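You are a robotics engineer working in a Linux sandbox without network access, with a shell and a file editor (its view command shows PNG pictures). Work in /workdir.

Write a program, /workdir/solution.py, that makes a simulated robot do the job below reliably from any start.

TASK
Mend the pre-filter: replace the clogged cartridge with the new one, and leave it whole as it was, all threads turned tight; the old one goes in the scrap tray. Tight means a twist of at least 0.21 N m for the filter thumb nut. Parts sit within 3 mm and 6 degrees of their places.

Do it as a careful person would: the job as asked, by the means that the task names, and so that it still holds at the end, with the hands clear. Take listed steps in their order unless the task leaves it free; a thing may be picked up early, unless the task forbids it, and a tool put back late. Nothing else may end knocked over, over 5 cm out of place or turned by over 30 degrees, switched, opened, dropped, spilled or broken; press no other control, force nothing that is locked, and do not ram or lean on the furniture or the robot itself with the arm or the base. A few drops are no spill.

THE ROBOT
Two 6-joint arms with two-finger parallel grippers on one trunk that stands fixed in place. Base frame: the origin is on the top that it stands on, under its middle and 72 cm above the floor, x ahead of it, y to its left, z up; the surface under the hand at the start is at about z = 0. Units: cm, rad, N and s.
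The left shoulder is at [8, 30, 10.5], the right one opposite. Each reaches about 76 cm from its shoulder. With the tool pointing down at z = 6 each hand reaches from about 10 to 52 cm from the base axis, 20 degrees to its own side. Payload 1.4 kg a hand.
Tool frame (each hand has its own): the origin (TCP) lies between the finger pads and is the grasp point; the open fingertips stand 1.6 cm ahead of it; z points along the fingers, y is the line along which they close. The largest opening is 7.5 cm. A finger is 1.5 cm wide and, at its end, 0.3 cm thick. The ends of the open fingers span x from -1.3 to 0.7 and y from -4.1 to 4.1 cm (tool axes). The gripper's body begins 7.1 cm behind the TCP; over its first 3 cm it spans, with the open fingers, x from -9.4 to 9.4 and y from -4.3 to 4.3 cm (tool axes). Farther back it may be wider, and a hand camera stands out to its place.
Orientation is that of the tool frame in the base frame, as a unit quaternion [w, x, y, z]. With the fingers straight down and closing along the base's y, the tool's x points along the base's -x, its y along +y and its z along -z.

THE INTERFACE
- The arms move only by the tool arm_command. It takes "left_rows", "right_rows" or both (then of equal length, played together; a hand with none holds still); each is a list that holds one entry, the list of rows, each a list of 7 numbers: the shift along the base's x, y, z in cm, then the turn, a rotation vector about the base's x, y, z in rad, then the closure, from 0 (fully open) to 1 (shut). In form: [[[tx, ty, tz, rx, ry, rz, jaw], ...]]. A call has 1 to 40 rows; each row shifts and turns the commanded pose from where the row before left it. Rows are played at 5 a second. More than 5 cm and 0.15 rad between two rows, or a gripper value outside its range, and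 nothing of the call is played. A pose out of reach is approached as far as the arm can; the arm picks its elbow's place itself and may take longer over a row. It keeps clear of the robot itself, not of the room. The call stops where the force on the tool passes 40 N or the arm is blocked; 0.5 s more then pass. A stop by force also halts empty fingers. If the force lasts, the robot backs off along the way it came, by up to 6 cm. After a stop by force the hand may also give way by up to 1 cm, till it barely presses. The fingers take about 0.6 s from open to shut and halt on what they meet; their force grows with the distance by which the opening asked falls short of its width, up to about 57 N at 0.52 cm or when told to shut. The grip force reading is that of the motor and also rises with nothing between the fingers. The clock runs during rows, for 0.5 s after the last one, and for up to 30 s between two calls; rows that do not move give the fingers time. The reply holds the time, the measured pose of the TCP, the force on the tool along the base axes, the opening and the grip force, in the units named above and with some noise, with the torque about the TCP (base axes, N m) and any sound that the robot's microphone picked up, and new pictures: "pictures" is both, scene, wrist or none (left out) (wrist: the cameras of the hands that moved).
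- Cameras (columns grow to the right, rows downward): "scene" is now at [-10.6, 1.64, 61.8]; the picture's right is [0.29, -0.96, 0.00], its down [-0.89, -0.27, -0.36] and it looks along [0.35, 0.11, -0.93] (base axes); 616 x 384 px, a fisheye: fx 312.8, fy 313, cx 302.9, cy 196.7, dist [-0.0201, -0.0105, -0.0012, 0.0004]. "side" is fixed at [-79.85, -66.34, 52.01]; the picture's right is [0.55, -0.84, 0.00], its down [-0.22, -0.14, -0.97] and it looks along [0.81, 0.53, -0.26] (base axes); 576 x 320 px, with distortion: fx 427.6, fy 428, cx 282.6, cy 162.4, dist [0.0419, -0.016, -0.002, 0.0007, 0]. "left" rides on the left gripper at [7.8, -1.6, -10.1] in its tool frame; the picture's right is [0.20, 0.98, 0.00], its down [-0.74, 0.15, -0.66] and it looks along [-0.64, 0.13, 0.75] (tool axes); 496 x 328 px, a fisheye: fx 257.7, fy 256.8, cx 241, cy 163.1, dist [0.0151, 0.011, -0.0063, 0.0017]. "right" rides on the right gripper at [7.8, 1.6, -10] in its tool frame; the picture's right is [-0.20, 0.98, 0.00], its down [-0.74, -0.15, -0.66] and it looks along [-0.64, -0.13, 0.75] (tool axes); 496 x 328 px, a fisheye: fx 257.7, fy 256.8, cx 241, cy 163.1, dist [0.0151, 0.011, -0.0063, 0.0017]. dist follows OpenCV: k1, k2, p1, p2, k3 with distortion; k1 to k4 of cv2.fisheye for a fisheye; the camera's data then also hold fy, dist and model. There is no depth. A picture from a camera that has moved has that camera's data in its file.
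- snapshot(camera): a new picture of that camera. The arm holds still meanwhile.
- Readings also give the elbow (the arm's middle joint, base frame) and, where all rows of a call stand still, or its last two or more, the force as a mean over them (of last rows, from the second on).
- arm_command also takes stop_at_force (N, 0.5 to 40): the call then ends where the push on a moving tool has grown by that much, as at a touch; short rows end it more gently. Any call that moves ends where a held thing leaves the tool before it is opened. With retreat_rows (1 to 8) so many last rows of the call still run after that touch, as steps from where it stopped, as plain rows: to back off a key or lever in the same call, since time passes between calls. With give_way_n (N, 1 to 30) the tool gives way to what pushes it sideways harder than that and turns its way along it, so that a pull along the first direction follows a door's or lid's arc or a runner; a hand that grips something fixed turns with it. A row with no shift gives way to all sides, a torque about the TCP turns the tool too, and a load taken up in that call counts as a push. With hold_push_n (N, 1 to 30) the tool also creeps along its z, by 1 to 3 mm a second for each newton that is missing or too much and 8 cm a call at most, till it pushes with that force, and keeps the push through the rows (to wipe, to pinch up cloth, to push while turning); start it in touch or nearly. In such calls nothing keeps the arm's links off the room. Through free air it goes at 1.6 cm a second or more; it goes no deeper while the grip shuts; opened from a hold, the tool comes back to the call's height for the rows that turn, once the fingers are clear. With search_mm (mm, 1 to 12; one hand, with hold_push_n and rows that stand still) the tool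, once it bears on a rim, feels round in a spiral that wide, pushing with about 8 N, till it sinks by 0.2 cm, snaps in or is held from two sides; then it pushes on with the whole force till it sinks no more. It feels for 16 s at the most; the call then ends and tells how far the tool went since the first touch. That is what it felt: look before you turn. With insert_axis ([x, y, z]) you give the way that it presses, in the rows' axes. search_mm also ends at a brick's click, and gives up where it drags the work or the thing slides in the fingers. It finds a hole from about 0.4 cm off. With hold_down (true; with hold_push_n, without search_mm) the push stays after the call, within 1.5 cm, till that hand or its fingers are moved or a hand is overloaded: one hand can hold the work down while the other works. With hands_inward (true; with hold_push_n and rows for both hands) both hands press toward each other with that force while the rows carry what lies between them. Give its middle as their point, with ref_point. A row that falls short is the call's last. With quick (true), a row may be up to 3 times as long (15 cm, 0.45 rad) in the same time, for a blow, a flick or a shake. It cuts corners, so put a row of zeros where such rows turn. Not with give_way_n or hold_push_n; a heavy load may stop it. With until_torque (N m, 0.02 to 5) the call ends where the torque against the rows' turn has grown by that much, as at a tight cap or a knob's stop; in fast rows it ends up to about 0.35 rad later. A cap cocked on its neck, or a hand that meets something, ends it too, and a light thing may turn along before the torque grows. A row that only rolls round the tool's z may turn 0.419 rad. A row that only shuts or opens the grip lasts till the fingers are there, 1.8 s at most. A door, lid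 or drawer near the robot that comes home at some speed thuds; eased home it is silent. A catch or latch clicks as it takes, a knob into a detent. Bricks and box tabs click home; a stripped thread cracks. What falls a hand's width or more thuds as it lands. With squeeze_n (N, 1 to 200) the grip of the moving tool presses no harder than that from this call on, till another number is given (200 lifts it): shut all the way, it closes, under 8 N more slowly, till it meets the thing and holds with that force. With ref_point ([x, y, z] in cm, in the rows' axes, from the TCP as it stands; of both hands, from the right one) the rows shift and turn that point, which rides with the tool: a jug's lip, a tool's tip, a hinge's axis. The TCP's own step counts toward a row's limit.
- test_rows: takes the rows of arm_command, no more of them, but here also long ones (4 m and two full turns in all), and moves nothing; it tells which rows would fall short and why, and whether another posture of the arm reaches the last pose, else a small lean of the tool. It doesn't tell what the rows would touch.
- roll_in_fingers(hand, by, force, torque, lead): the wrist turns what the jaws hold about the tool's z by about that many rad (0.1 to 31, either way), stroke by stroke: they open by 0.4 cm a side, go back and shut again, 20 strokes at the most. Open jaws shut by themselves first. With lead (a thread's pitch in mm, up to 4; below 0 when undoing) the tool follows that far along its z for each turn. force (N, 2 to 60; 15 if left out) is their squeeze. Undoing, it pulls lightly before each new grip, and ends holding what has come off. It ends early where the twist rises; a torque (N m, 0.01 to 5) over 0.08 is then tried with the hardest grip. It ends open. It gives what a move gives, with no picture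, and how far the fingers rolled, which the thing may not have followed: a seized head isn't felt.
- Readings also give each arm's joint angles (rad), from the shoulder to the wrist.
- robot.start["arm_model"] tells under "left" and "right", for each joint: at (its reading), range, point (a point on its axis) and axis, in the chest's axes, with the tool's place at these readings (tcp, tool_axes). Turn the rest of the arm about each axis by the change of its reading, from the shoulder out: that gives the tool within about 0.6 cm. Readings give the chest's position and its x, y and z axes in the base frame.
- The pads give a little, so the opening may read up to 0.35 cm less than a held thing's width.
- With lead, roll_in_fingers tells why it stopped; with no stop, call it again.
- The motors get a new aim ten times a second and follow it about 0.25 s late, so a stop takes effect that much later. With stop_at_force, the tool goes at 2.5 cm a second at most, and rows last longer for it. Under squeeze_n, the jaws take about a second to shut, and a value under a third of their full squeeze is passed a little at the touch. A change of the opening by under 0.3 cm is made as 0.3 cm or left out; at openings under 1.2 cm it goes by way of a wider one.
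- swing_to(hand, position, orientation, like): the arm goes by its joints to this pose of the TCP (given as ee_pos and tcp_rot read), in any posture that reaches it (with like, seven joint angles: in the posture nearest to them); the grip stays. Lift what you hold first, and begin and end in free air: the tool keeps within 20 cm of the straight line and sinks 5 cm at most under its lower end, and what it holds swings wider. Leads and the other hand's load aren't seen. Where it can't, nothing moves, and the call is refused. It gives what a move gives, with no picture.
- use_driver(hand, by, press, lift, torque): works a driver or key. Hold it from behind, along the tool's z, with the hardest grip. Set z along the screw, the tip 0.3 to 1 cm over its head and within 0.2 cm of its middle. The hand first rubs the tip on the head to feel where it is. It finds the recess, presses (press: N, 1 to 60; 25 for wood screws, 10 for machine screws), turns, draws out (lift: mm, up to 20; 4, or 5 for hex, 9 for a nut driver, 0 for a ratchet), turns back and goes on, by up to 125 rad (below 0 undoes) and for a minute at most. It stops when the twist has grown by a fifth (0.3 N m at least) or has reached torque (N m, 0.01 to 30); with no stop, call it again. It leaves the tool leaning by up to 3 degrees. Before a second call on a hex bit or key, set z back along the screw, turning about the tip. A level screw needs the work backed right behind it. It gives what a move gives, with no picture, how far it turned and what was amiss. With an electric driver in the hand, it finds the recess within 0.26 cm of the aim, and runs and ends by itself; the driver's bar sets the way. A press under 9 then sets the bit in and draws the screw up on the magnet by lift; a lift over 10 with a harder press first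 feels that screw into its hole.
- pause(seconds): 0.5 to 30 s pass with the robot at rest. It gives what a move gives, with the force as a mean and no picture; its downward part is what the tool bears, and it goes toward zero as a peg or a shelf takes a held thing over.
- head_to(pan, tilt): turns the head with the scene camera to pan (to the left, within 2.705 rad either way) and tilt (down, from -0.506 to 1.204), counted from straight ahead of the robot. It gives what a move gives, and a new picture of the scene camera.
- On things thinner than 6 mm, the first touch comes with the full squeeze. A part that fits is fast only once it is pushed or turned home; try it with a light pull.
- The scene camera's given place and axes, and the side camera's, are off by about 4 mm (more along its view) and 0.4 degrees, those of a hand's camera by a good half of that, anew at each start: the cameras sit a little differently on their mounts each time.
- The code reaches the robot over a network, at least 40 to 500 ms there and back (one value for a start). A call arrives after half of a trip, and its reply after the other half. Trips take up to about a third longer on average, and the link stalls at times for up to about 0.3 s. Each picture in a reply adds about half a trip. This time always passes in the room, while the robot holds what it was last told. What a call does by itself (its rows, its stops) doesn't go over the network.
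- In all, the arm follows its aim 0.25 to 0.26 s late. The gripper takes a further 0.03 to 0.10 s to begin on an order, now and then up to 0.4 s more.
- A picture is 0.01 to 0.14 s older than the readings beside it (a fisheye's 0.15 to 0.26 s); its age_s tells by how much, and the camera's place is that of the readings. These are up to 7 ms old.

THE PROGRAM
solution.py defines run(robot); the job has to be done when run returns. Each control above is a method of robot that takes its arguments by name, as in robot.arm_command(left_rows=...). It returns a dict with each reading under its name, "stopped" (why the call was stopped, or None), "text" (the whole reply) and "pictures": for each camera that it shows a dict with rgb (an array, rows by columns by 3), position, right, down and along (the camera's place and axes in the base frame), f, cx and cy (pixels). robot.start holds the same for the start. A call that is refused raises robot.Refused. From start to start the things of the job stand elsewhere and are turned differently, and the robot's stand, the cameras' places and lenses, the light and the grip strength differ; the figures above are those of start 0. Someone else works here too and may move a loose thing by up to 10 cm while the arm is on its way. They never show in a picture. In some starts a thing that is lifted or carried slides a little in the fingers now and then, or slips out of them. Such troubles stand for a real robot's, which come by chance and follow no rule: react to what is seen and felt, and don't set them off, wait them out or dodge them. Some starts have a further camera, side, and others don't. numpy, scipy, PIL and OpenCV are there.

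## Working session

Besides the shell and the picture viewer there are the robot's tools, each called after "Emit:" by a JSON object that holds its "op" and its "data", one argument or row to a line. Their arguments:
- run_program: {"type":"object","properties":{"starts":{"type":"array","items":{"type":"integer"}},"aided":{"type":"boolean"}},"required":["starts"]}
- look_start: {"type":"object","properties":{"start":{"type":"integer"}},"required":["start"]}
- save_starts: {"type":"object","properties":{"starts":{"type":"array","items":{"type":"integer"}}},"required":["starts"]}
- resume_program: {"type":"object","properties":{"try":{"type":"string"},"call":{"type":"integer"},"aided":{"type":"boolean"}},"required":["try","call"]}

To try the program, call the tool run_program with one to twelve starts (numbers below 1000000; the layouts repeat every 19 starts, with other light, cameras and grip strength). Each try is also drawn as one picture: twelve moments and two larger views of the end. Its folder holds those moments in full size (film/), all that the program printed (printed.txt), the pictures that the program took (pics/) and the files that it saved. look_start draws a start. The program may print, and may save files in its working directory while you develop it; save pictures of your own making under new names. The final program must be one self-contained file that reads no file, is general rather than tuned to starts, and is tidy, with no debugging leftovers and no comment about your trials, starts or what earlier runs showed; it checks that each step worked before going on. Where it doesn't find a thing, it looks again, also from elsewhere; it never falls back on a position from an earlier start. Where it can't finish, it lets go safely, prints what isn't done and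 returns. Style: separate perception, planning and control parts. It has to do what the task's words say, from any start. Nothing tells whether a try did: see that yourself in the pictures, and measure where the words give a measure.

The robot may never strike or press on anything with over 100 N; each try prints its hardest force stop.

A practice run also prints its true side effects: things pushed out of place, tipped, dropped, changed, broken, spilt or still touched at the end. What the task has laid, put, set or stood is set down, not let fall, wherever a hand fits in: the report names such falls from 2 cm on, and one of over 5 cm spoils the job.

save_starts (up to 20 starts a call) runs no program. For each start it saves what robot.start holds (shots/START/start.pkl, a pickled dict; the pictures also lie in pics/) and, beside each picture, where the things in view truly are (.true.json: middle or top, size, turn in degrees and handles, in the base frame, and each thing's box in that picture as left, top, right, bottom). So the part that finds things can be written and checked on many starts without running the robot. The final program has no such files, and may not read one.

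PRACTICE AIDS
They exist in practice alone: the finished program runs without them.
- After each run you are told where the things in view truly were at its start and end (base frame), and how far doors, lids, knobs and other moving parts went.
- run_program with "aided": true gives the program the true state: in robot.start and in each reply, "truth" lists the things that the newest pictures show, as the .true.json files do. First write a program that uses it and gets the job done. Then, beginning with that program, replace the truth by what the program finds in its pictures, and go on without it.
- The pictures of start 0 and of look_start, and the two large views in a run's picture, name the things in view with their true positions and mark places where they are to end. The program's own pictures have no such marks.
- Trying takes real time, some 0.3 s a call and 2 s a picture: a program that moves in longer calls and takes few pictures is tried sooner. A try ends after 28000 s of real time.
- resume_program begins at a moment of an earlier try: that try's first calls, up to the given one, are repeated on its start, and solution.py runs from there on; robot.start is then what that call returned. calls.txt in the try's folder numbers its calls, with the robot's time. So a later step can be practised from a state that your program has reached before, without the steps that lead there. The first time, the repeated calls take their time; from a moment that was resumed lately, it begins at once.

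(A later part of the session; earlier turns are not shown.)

```bash
cd /workdir; cut -c1-210 runs/012_start0/printed.txt | tail -90; cut -c1-200 runs/009_start0/printed.txt | head -120
```

```text
#345 t=634.5 settle p [14.08  8.47 12.84] err [-0.2 -0.3 -1.1] [0.2 0.2 0. ] F [-0.5, -1.0, -0.3] T [0.0, -0.01, 0.06] w 4.37 gf 0.1
#346 t=635.5 tight? p [14.08  8.48 12.85]  F [-0.2, -1.0, -1.0] T [0.04, 0.02, 0.01] w 4.37 gf 0.1
#347 t=637.7 grip p [14.09  8.48 12.9 ]  F [1.6, -2.6, 0.1] T [0.05, 0.11, 0.1] w 2.86 gf 33.6
#348 t=638.9 twist p [14.07  8.47 12.9 ] err [-0.3 -0.3 -0.5] [0.1 0.1 1.1] F [-0.1, 0.8, -2.9] T [-0.03, 0.13, 0.09] w 2.86 gf 33.8
       nut [14.1, 8.5, 11.7] 119.0 t0 | base [14.1, 8.5, 6.6] -145.0 t0 | cover [14.1, 8.5, 10.3] -142.0 t0
#349 t=640.2 twist p [14.08  8.48 12.89] err [-0.2 -0.2 -0.6] [0.1 0.1 1.8] F [-0.9, 2.0, -4.5] T [0.08, 0.02, 0.24] w 2.86 gf 34.0
       nut [14.1, 8.5, 11.7] 119.0 t0 | base [14.1, 8.5, 6.6] -145.0 t0 | cover [14.1, 8.5, 10.3] -142.0 t0
#350 t=641.4 twist p [14.05  8.46 12.91] err [-0.5 -0.4 -0.4] [0.  0.1 1.8] F [0.6, 2.8, 0.0] T [-0.04, 0.23, 0.23] w 2.86 gf 34.0
       nut [14.1, 8.5, 11.7] 118.0 t0 | base [14.1, 8.5, 6.6] -145.0 t0 | cover [14.1, 8.5, 10.3] -142.0 t0
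#351 t=642.6 twist p [14.05  8.48 12.91] err [-0.5 -0.2 -0.4] [0.  0.1 1.9] F [-0.9, 2.7, 0.0] T [0.02, -0.02, 0.3] w 2.86 gf 34.1
       nut [14.1, 8.5, 11.7] 117.0 t0 | base [14.1, 8.5, 6.6] -145.0 t0 | cover [14.1, 8.5, 10.3] -142.0 t0
#352 t=643.9 twist p [14.05  8.48 12.9 ] err [-0.5 -0.2 -0.5] [ 0.1 -0.   2. ] F [0.2, 3.1, 0.6] T [-0.12, 0.26, 0.3] w 2.86 gf 33.9
       nut [14.1, 8.5, 11.7] 116.0 t0 | base [14.1, 8.5, 6.6] -145.0 t0 | cover [14.1, 8.5, 10.3] -143.0 t0
#353 t=645.2 twist p [14.05  8.47 12.9 ] err [-0.5 -0.3 -0.5] [ 0.1 -0.   2.2] F [0.6, 3.9, 0.2] T [-0.15, 0.15, 0.29] w 2.86 gf 34.6
       nut [14.1, 8.5, 11.7] 115.0 t0 | base [14.1, 8.5, 6.6] -145.0 t0 | cover [14.1, 8.5, 10.3] -143.0 t0
#354 t=646.4 twist p [14.05  8.47 12.89] err [-0.5 -0.3 -0.6] [ 0.1 -0.   2.3] F [2.2, 3.3, -0.3] T [-0.08, 0.22, 0.31] w 2.86 gf 34.0
       nut [14.1, 8.5, 11.7] 114.0 t0 | base [14.1, 8.5, 6.6] -145.0 t0 | cover [14.1, 8.5, 10.3] -143.0 t0
#355 t=647.7 twist p [14.04  8.47 12.9 ] err [-0.6 -0.3 -0.5] [ 0.1 -0.1  2.3] F [0.6, 3.1, -0.2] T [-0.08, 0.23, 0.35] w 2.86 gf 33.9
       nut [14.1, 8.5, 11.7] 113.0 t0 | base [14.1, 8.5, 6.6] -145.0 t0 | cover [14.1, 8.5, 10.3] -143.0 t0
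#356 t=649.0 twist p [14.07  8.41 12.89] err [-0.3 -0.9 -0.6] [ 0.1 -0.1  2.6] F [1.2, 4.8, 0.3] T [-0.24, 0.16, 0.36] w 2.86 gf 34.6
       nut [14.1, 8.5, 11.7] 112.0 t0 | base [14.1, 8.5, 6.6] -145.0 t0 | cover [14.1, 8.5, 10.3] -143.0 t0
#357 t=650.2 twist p [14.06  8.42 12.88] err [-0.4 -0.8 -0.7] [ 0.2 -0.1  2.7] F [0.5, 2.6, 0.6] T [-0.06, 0.18, 0.37] w 2.86 gf 34.0
       nut [14.1, 8.5, 11.7] 111.0 t0 | base [14.1, 8.5, 6.6] -145.0 t0 | cover [14.1, 8.5, 10.3] -143.0 t0
#358 t=651.5 twist p [14.07  8.43 12.88] err [-0.3 -0.7 -0.7] [ 0.2 -0.1  3.2] F [0.0, 2.7, 0.7] T [0.0, -0.07, 0.43] w 2.86 gf 34.4
       nut [14.1, 8.5, 11.7] 110.0 t0 | base [14.1, 8.5, 6.6] -145.0 t0 | cover [14.1, 8.5, 10.3] -143.0 t0
#359 t=652.7 twist p [14.07  8.41 12.89] err [-0.3 -0.9 -0.6] [ 0.1 -0.1  3.2] F [0.7, 3.2, -0.5] T [-0.04, 0.2, 0.38] w 2.86 gf 34.4
       nut [14.1, 8.5, 11.7] 109.0 t0 | base [14.1, 8.5, 6.6] -145.0 t0 | cover [14.1, 8.5, 10.3] -143.0 t0
#360 t=654.0 twist p [14.06  8.42 12.89] err [-0.4 -0.8 -0.6] [ 0.1 -0.1  3.3] F [-0.2, 2.2, 1.1] T [-0.03, -0.11, 0.43] w 2.86 gf 34.2
       nut [14.1, 8.5, 11.7] 108.0 t0 | base [14.1, 8.5, 6.6] -145.0 t0 | cover [14.1, 8.5, 10.3] -143.0 t0
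#361 t=655.2 grip p [14.03  8.43 12.89]  F [-0.8, 1.0, -1.1] T [0.01, -0.02, 0.04] w 4.37 gf 0.0
#362 t=656.7  p [14.09  8.51 15.85] err [-0.1  0.1 -1.5] [ 0.1 -0.1  0.3] F [0.1, 3.8, -3.2] T [-0.03, -0.04, 0.0] w 4.37 gf 0.1
#363 t=657.5 tightened p [14.08  8.54 15.87]  F [-1.2, 3.4, -2.8] T [-0.03, -0.01, 0.06] w 4.37 gf 0.0
       nut [14.1, 8.5, 11.7] 108.0 t0 | base [14.1, 8.5, 6.6] -145.0 t0 | cover [14.1, 8.5, 10.3] -143.0 t0
#364 t=660.5 travel p [29.96 21.87 15.85] err [-0.4 -1.3 -1.5] [ 0.1  0.1 -0.2] F [-1.6, -0.1, -2.1] T [0.0, -0.03, 0.03] w 3.98 gf 0.1
#365 t=662.3  p [29.98 21.91  6.73] err [-0.2 -0.9 -2.2] [ 0.1 -0.  -0.2] F [-1.7, -1.0, 1.3] T [0.0, 0.02, 0.01] w 3.98 gf 0.1
#366 t=663.1 over rod cap p [29.96 21.92  6.69]  F [-0.3, -0.8, 0.8] T [0.04, 0.04, 0.02] w 3.98 gf 0.0
#367 t=664.7  p [30.1  21.89  2.83] err [ 1.  -1.1 -1.2] [-0.  -0.3 -0.2] F [0.0, -1.4, 1.1] T [0.03, 0.04, -0.01] w 3.98 gf 0.3
#368 t=665.9  p [30.   21.92  1.99] err [-0.  -0.8  0.4] [-0.  -0.2 -0.2] F [-0.2, 0.5, 2.2] T [0.03, 0.01, 0.01] w 3.98 gf 0.0
#369 t=666.8 settle p [29.97 21.93  1.9 ] err [-0.3 -0.7 -0.5] [ 0.  -0.  -0.2] F [-2.4, 0.2, 0.0] T [0.0, -0.04, -0.01] w 3.98 gf 0.0
#370 t=667.6 settle p [29.99 21.92  1.92] err [-0.1 -0.8 -0.3] [ 0.  -0.  -0.2] F [-2.0, 0.5, -0.9] T [-0.02, -0.03, 0.01] w 3.98 gf 0.0
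#371 t=668.5 settle p [29.94 21.94  1.93] err [-0.6 -0.6 -0.2] [ 0.1  0.1 -0.2] F [-0.2, 0.2, 0.8] T [-0.01, -0.06, -0.04] w 3.98 gf 0.0
#372 t=669.3 settle p [29.95 21.95  1.93] err [-0.5 -0.5 -0.2] [ 0.1  0.1 -0.1] F [-0.2, -1.7, 0.9] T [-0.02, -0.01, 0.01] w 3.98 gf 0.1
#373 t=670.1 settle p [29.95 21.95  1.93] err [-0.5 -0.5 -0.2] [ 0.1  0.1 -0.1] F [0.2, -0.8, 0.6] T [0.03, 0.03, -0.01] w 3.98 gf 0.1
#374 t=671.0 settle p [29.97 22.    1.93] err [-0.3  0.  -0.2] [ 0.1  0.1 -0. ] F [0.2, -1.0, -0.3] T [-0.01, -0.03, 0.01] w 3.98 gf 0.1
#375 t=673.8 grip p [29.97 22.05  1.93]  F [1.0, -0.8, 0.8] T [0.01, -0.03, 0.01] w 1.69 gf 27.7
#376 t=674.7 held rod cap p [29.98 22.07  1.93]  F [1.5, -0.5, 0.9] T [-0.02, 0.03, -0.03] w 1.69 gf 27.4
       cap [30.0, 21.9, 0.9] -94.0 t0 | base [14.1, 8.5, 6.6] -145.0 t0
#377 t=676.6  p [30.04 22.03  4.21] err [ 0.4  0.3 -2.4] [0.2 0.5 0.1] F [-0.9, 0.7, -2.3] T [-0.01, -0.02, 0.04] w 1.69 gf 27.3
       cap [30.1, 21.9, 3.1] -94.0 t0 | base [14.1, 8.5, 6.6] -145.0 t0
#378 t=680.1  p [29.95 22.01 15.57] err [-0.5  0.1 -1.3] [0.2 0.7 0.1] F [-2.2, 0.9, -3.2] T [0.01, -0.01, 0.02] w 1.69 gf 27.3
#379 t=680.9 lifted rod cap p [29.97 22.   15.66]  F [-3.3, 1.8, -2.5] T [-0.01, -0.05, 0.03] w 1.69 gf 27.5
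       cap [30.1, 21.9, 14.6] -94.0 t0 | base [14.1, 8.5, 6.6] -145.0 t0
#380 t=683.8 travel p [14.26  8.26 15.54] err [ 1.6 -2.4 -1.6] [-0.3  0.1  0.2] F [2.4, -2.3, 1.1] T [0.04, -0.03, 0.04] w 1.69 gf 27.4
#381 t=684.7  p [14.07  8.54 15.07] err [-0.3  0.4 -1.6] [0.3 0.3 0. ] F [1.0, -2.8, 1.6] T [0.05, 0.09, 0.02] w 1.69 gf 27.4
#382 t=685.5 settle p [14.09  8.48 15.06] err [-0.1 -0.2 -1.6] [0.2 0.3 0. ] F [0.8, 0.2, -2.5] T [-0.01, 0.01, 0.03] w 1.69 gf 27.4
#383 t=686.4 settle p [14.04  8.46 15.06] err [-0.6 -0.4 -1.6] [ 0.2  0.3 -0.1] F [0.4, 0.2, -2.9] T [-0.04, 0.04, -0.01] w 1.69 gf 27.7
#384 t=687.2 settle p [14.04  8.45 15.08] err [-0.6 -0.5 -1.5] [ 0.1  0.3 -0.1] F [0.8, 1.0, -2.3] T [-0.02, -0.01, 0.02] w 1.69 gf 27.8
#385 t=688.0 settle p [14.05  8.42 15.16] err [-0.5 -0.8 -0.6] [ 0.   0.2 -0.1] F [0.0, -0.6, -2.1] T [-0.04, 0.01, 0.04] w 1.69 gf 27.2
#386 t=688.9 settle p [14.05  8.43 15.17] err [-0.5 -0.7 -0.6] [ 0.   0.2 -0.1] F [0.3, -1.0, 1.4] T [-0.02, 0.02, 0.04] w 1.69 gf 27.7
#387 t=689.7 settle p [14.12  8.44 15.18] err [ 0.2 -0.6 -0.5] [ 0.1 -0.1  0. ] F [1.7, -0.9, -0.8] T [-0.01, 0.02, -0.01] w 1.69 gf 27.8
#388 t=690.6 before cap p [14.15  8.46 15.2 ]  F [1.6, -0.6, 0.0] T [0.01, 0.04, -0.04] w 1.69 gf 27.1
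       cap [14.2, 8.4, 14.1] -145.0 t0 | base [14.1, 8.5, 6.6] -145.0 t0
#389 t=691.7 press p [14.16  8.37 15.01] err [ 0.6 -1.3  0.8] [-0.3 -0.3  0.1] F [1.4, -2.1, 3.1] T [0.05, -0.04, 0.01] w 1.69 gf 27.3
       cap [14.2, 8.3, 13.9] -145.0 t1 | base [14.1, 8.5, 6.6] -145.0 t0
#390 t=692.7 press p [14.13  8.39 14.98] err [ 0.3 -1.1  3.5] [-0.7 -0.3  0.1] F [0.1, -1.6, 6.1] T [0.07, 0.0, 0.01] w 1.69 gf 27.7
       cap [14.2, 8.3, 13.9] -145.0 t1 | base [14.1, 8.5, 6.6] -145.0 t0
#391 t=693.8 press p [14.09  8.51 14.53] err [-0.1  0.1  2. ] [-0.3 -0.2  0.1] F [1.1, -1.2, 0.7] T [0.04, 0.0, -0.03] w 1.69 gf 27.7
       cap [14.1, 8.5, 13.5] -145.0 t1 | base [14.1, 8.5, 6.6] -145.0 t0
#392 t=694.8 press p [14.09  8.5  14.41] err [-0.1  0.   3.8] [-0.3 -0.2  0.1] F [1.4, -2.9, 4.6] T [0.04, -0.02, 0.0] w 1.69 gf 27.4
       cap [14.1, 8.4, 13.4] -145.0 t1 | base [14.1, 8.5, 6.6] -145.0 t0
#393 t=695.9 press p [14.07  8.52 14.39] err [-0.3  0.2  6.6] [-0.7 -0.3  0.1] F [0.9, -3.1, 8.5] T [0.09, 0.03, 0.03] w 1.69 gf 28.2
       cap [14.1, 8.5, 13.4] -145.0 t1 | base [14.1, 8.5, 6.6] -145.0 t0
#394 t=696.9 press p [14.05  8.54 14.36] err [-0.5  0.4  9.3] [-1.1 -0.4  0.1] F [1.0, -2.8, 10.8] T [0.08, 0.0, 0.01] w 1.69 gf 27.9
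       cap [14.1, 8.5, 13.3] -145.0 t1 | base [14.1, 8.5, 6.6] -145.0 t0
#395 t=697.9 press p [14.04  8.56 14.24] err [-0.6  0.6 11.1] [-1.3 -0.5  0. ] F [0.6, -2.5, 11.9] T [0.12, 0.1, 0.04] w 1.69 gf 28.0 heard: snap
       cap [14.1, 8.5, 13.3] -145.0 t2 | base [14.1, 8.5, 6.6] -145.0 t0
#396 t=699.0 press p [14.03  8.58 14.22] err [-0.7  0.8 13.9] [-1.9 -0.7  0. ] F [2.1, -2.4, 14.1] T [0.19, 0.06, 0.06] w 1.69 gf 27.4
       cap [14.1, 8.5, 13.3] -145.0 t2 | base [14.1, 8.5, 6.6] -145.0 t0
#397 t=700.0 press p [14.01  8.57 14.2 ] err [-0.9  0.7 16.7] [-2.1 -0.8 -0. ] F [2.0, -1.8, 16.7] T [0.12, 0.11, 0.0] w 1.69 gf 27.3
       cap [14.1, 8.5, 13.3] -145.0 t1 | base [14.1, 8.5, 6.6] -145.0 t0
#398 t=701.1 press p [13.99  8.59 14.18] err [-1.1  0.9 19.5] [-2.6 -1.  -0.1] F [0.8, -1.9, 17.4] T [0.17, 0.07, -0.01] w 1.69 gf 27.5
       cap [14.1, 8.5, 13.3] -145.0 t1 | base [14.1, 8.5, 6.6] -145.0 t0
#399 t=702.1 press p [13.98  8.58 14.19] err [-1.2  0.8 22.6] [-3.  -1.1 -0.1] F [2.6, -1.7, 19.6] T [0.15, 0.09, 0.01] w 1.69 gf 27.7
       cap [14.1, 8.5, 13.3] -145.0 t1 | base [14.1, 8.5, 6.6] -145.0 t0
#400 t=703.0 cap on p [13.97  8.57 14.17]  F [1.7, -1.4, 18.5] T [0.14, 0.07, 0.0] w 1.69 gf 28.0
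#401 t=703.9  p [14.01  8.43 14.22] err [ 0.5 -1.4  0.5] [-0.6 -0.3 -0.1] F [0.7, 2.2, 0.4] T [-0.11, -0.02, -0.01] w 1.69 gf 27.3
#402 t=704.9 grip p [13.96  8.51 14.16]  F [-0.2, 2.1, -1.2] T [-0.01, -0.05, -0.05] w 3.99 gf 0.1
#403 t=706.1  p [13.95  8.51 16.29] err [-1.5  0.1 -1.1] [0.5 0.1 0.4] F [-2.1, 2.8, -2.8] T [-0.04, -0.07, 0.04] w 3.99 gf 0.1
#404 t=707.0 end p [13.95  8.51 16.29]  F [-1.8, 2.2, -2.0] T [-0.02, -0.09, 0.02] w 3.99 gf 0.0
       cap [14.1, 8.5, 13.3] -145.0 t0 | nut [14.1, 8.5, 11.7] 108.0 t0 | base [14.1, 8.5, 6.6] -145.0 t0
#116 t=226.4 travel p [12.   45.87 15.73] err [-0.  -1.3  0.3] [-0.2  0.  -0.5] F [1.6, 1.2, 1.6] T [0.07, -0.05, -0.05] w 3.58 gf 7.2
#117 t=228.7  p [11.98 46.02  2.95] err [-0.2  0.2 -0.5] [ 0.2 -0.1 -0.5] F [-1.1, -0.1, 1.8] T [-0.03, -0.01, -0.04] w 3.58 gf 6.1
#118 t=229.5 carry cartridge seal p [11.99 46.08  2.9 ]  F [0.0, -0.2, 0.9] T [-0.04, -0.02, 0.01] w 3.58 gf 6.3
       seal [12.2, 45.8, 1.6] -7.0 t0
#119 t=231.2  p [12.   46.17  1.88] err [-0.   1.7  2.3] [ 0.2 -0.1 -0.3] F [0.2, -0.1, 4.0] T [-0.02, 0.04, -0.05] w 3.58 gf 6.3
       seal [12.2, 45.9, 0.6] -6.0 t0
#120 t=232.6 grip p [11.97 46.15  1.63]  F [1.5, -0.3, 4.0] T [-0.03, 0.11, -0.04] w 5.98 gf 0.0
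       seal [12.2, 45.9, 0.6] -6.0 t0
#121 t=234.5  p [11.96 45.88 10.51] err [-0.4 -1.2  0.1] [-0.   0.  -0.2] F [-1.0, 0.7, -1.9] T [0.05, -0.05, -0.02] w 5.98 gf 0.0
#122 t=235.3 stashed cartridge seal p [11.96 45.88 10.56]  F [-0.9, -0.8, -1.2] T [0.05, -0.04, -0.05] w 5.98 gf 0.0
       seal [12.2, 45.9, 0.6] -6.0 t0
#123 t=237.0  p [11.98 45.89 16.04] err [-0.2 -1.1  0.4] [-0.2  0.1 -0.2] F [-1.3, -2.6, -1.8] T [-0.02, -0.03, -0.02] w 5.98 gf 0.1
#124 t=242.9 travel p [14.07  8.63 17.99] err [-0.3  1.3 -0.1] [-0.2  0.3  0.6] F [1.1, -1.8, 2.6] T [0.11, -0.01, 0.02] w 5.98 gf 0.0
#125 t=244.3  p [13.98  8.55 13.35] err [-1.2  0.5  1.5] [-0.3  0.2  0.1] F [1.0, -1.7, 1.7] T [0.0, 0.07, 0.04] w 5.98 gf 0.1
#126 t=245.2 over clogged cartridge p [13.98  8.51 13.35]  F [1.6, -1.8, 1.8] T [0.04, 0.01, 0.02] w 5.98 gf 0.1
#127 t=246.7  p [13.97  8.61  9.15] err [-1.3  1.1 -0.5] [ 0.2  0.4 -0. ] F [-0.1, 0.2, 1.4] T [0.08, 0.06, -0.02] w 5.98 gf 0.0
#128 t=247.9  p [14.04  8.44  8.23] err [-0.6 -0.6  0.3] [ 0.2  0.3 -0.1] F [-0.3, 0.7, 1.8] T [0.04, 0.05, 0.03] w 5.98 gf 0.1
#129 t=248.8 settle p [14.09  8.4   8.26] err [-0.1 -1.   0.6] [ 0.   0.2 -0.1] F [1.0, -2.0, 0.7] T [0.01, 0.04, -0.02] w 5.98 gf 0.0
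#130 t=249.6 settle p [14.09  8.4   8.27] err [-0.1 -1.   0.7] [-0.   0.1 -0.1] F [1.3, -1.5, 1.4] T [0.03, 0.03, -0.04] w 5.98 gf 0.1
#131 t=250.5 settle p [14.09  8.4   8.27] err [-0.1 -1.   0.7] [-0.   0.1 -0.1] F [-0.1, -2.0, 1.3] T [0.05, 0.03, 0.01] w 5.98 gf 0.1
#132 t=251.3 settle p [14.13  8.41  8.35] err [ 0.3 -0.9  1.5] [-0.3 -0.1 -0. ] F [0.2, -2.3, 2.2] T [0.05, 0.05, 0.0] w 5.98 gf 0.1
#133 t=252.2 settle p [14.07  8.6   8.05] err [-0.3  1.  -1.5] [ 0.1  0.  -0. ] F [-0.2, -2.0, 2.3] T [0.01, 0.02, 0.01] w 5.98 gf 0.0
#134 t=253.0 settle p [14.07  8.6   8.04] err [-0.3  1.  -1.6] [ 0.1  0.1 -0. ] F [0.0, 1.3, -2.5] T [-0.03, -0.01, 0.03] w 5.98 gf 0.2
#135 t=254.7 grip p [14.07  8.6   8.04]  F [-0.2, 2.0, 0.7] T [-0.02, 0.01, 0.0] w 3.42 gf 16.6
#136 t=255.5 held clogged cartridge p [14.07  8.59  8.04]  F [-0.6, 2.7, -0.9] T [-0.11, -0.01, -0.01] w 3.42 gf 15.9
       cartridge [14.1, 8.5, 6.0] -145.0 t0 | base [14.1, 8.5, 6.6] -145.0 t0
#137 t=257.4  p [14.1   8.5  10.59] err [ 0.  -0.  -1.1] [ 0.1 -0.  -0. ] F [-1.0, -1.0, -2.8] T [-0.06, -0.03, 0.01] w 3.42 gf 16.5
       cartridge [14.1, 8.5, 8.6] -145.0 t0 | base [14.1, 8.5, 6.6] -145.0 t0
#138 t=260.4  p [14.19  8.49 18.96] err [ 0.9 -0.1 -0.4] [0.3 0.2 0.1] F [-0.3, 2.2, -3.6] T [-0.02, -0.06, 0.03] w 3.42 gf 16.4
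#139 t=261.2 lifted clogged cartridge p [14.17  8.54 18.96]  F [-0.8, 2.3, -3.2] T [-0.06, -0.04, -0.01] w 3.42 gf 16.0
       cartridge [14.2, 8.5, 16.9] -144.0 t1 | base [14.1, 8.5, 6.6] -145.0 t0
  near limit [1.75 1.13 0.15 0.02 1.5  2.05]
#140 t=264.2 travel p [ 20.76 -13.22  18.83]  F [-0.5, 6.5, -4.4] T [-0.05, 0.0, -0.02] w 3.42 gf 15.9 left hand out of reach, approached as far as the arm can: row 11 (row 11: the arm would meet the 
Traceback (most recent call last):
  File "solution.py", line 10, in run
    x.put(OLD,z-3,.45,6,x.where(SCRAP)+[-1,2,0],.4)
    ~~~~~^^^^^^^^^^^^^^^^^^^^^^^^^^^^^^^^^^^^^^^^^^
  File "/workdir/dev/exp.py", line 15, in put
    A.travel(sp+h*Z,R); A.go(sp+(floor+foot+1.2)*Z,R); A.snap('carry '+name); brief(A.r,name)
    ~~~~~~~~^^^^^^^^^^
  File "/workdir/dev/lib2.py", line 90, in travel
    jaw=kw.pop('jaw',None); steps,q=s.plan(path,s.jaw if jaw is None else jaw); r=s.send(steps,what='travel',**kw); s.show((p,R)); return r
                                                                                  ~~~~~~^^^^^^^^^^^^^^^^^^^^^^^^^^
  File "/workdir/dev/lib2.py", line 61, in send
    if short: s.show(); raise RuntimeError('short')
                        ^^^^^^^^^^^^^^^^^^^^^^^^^^^
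RuntimeError: short
```

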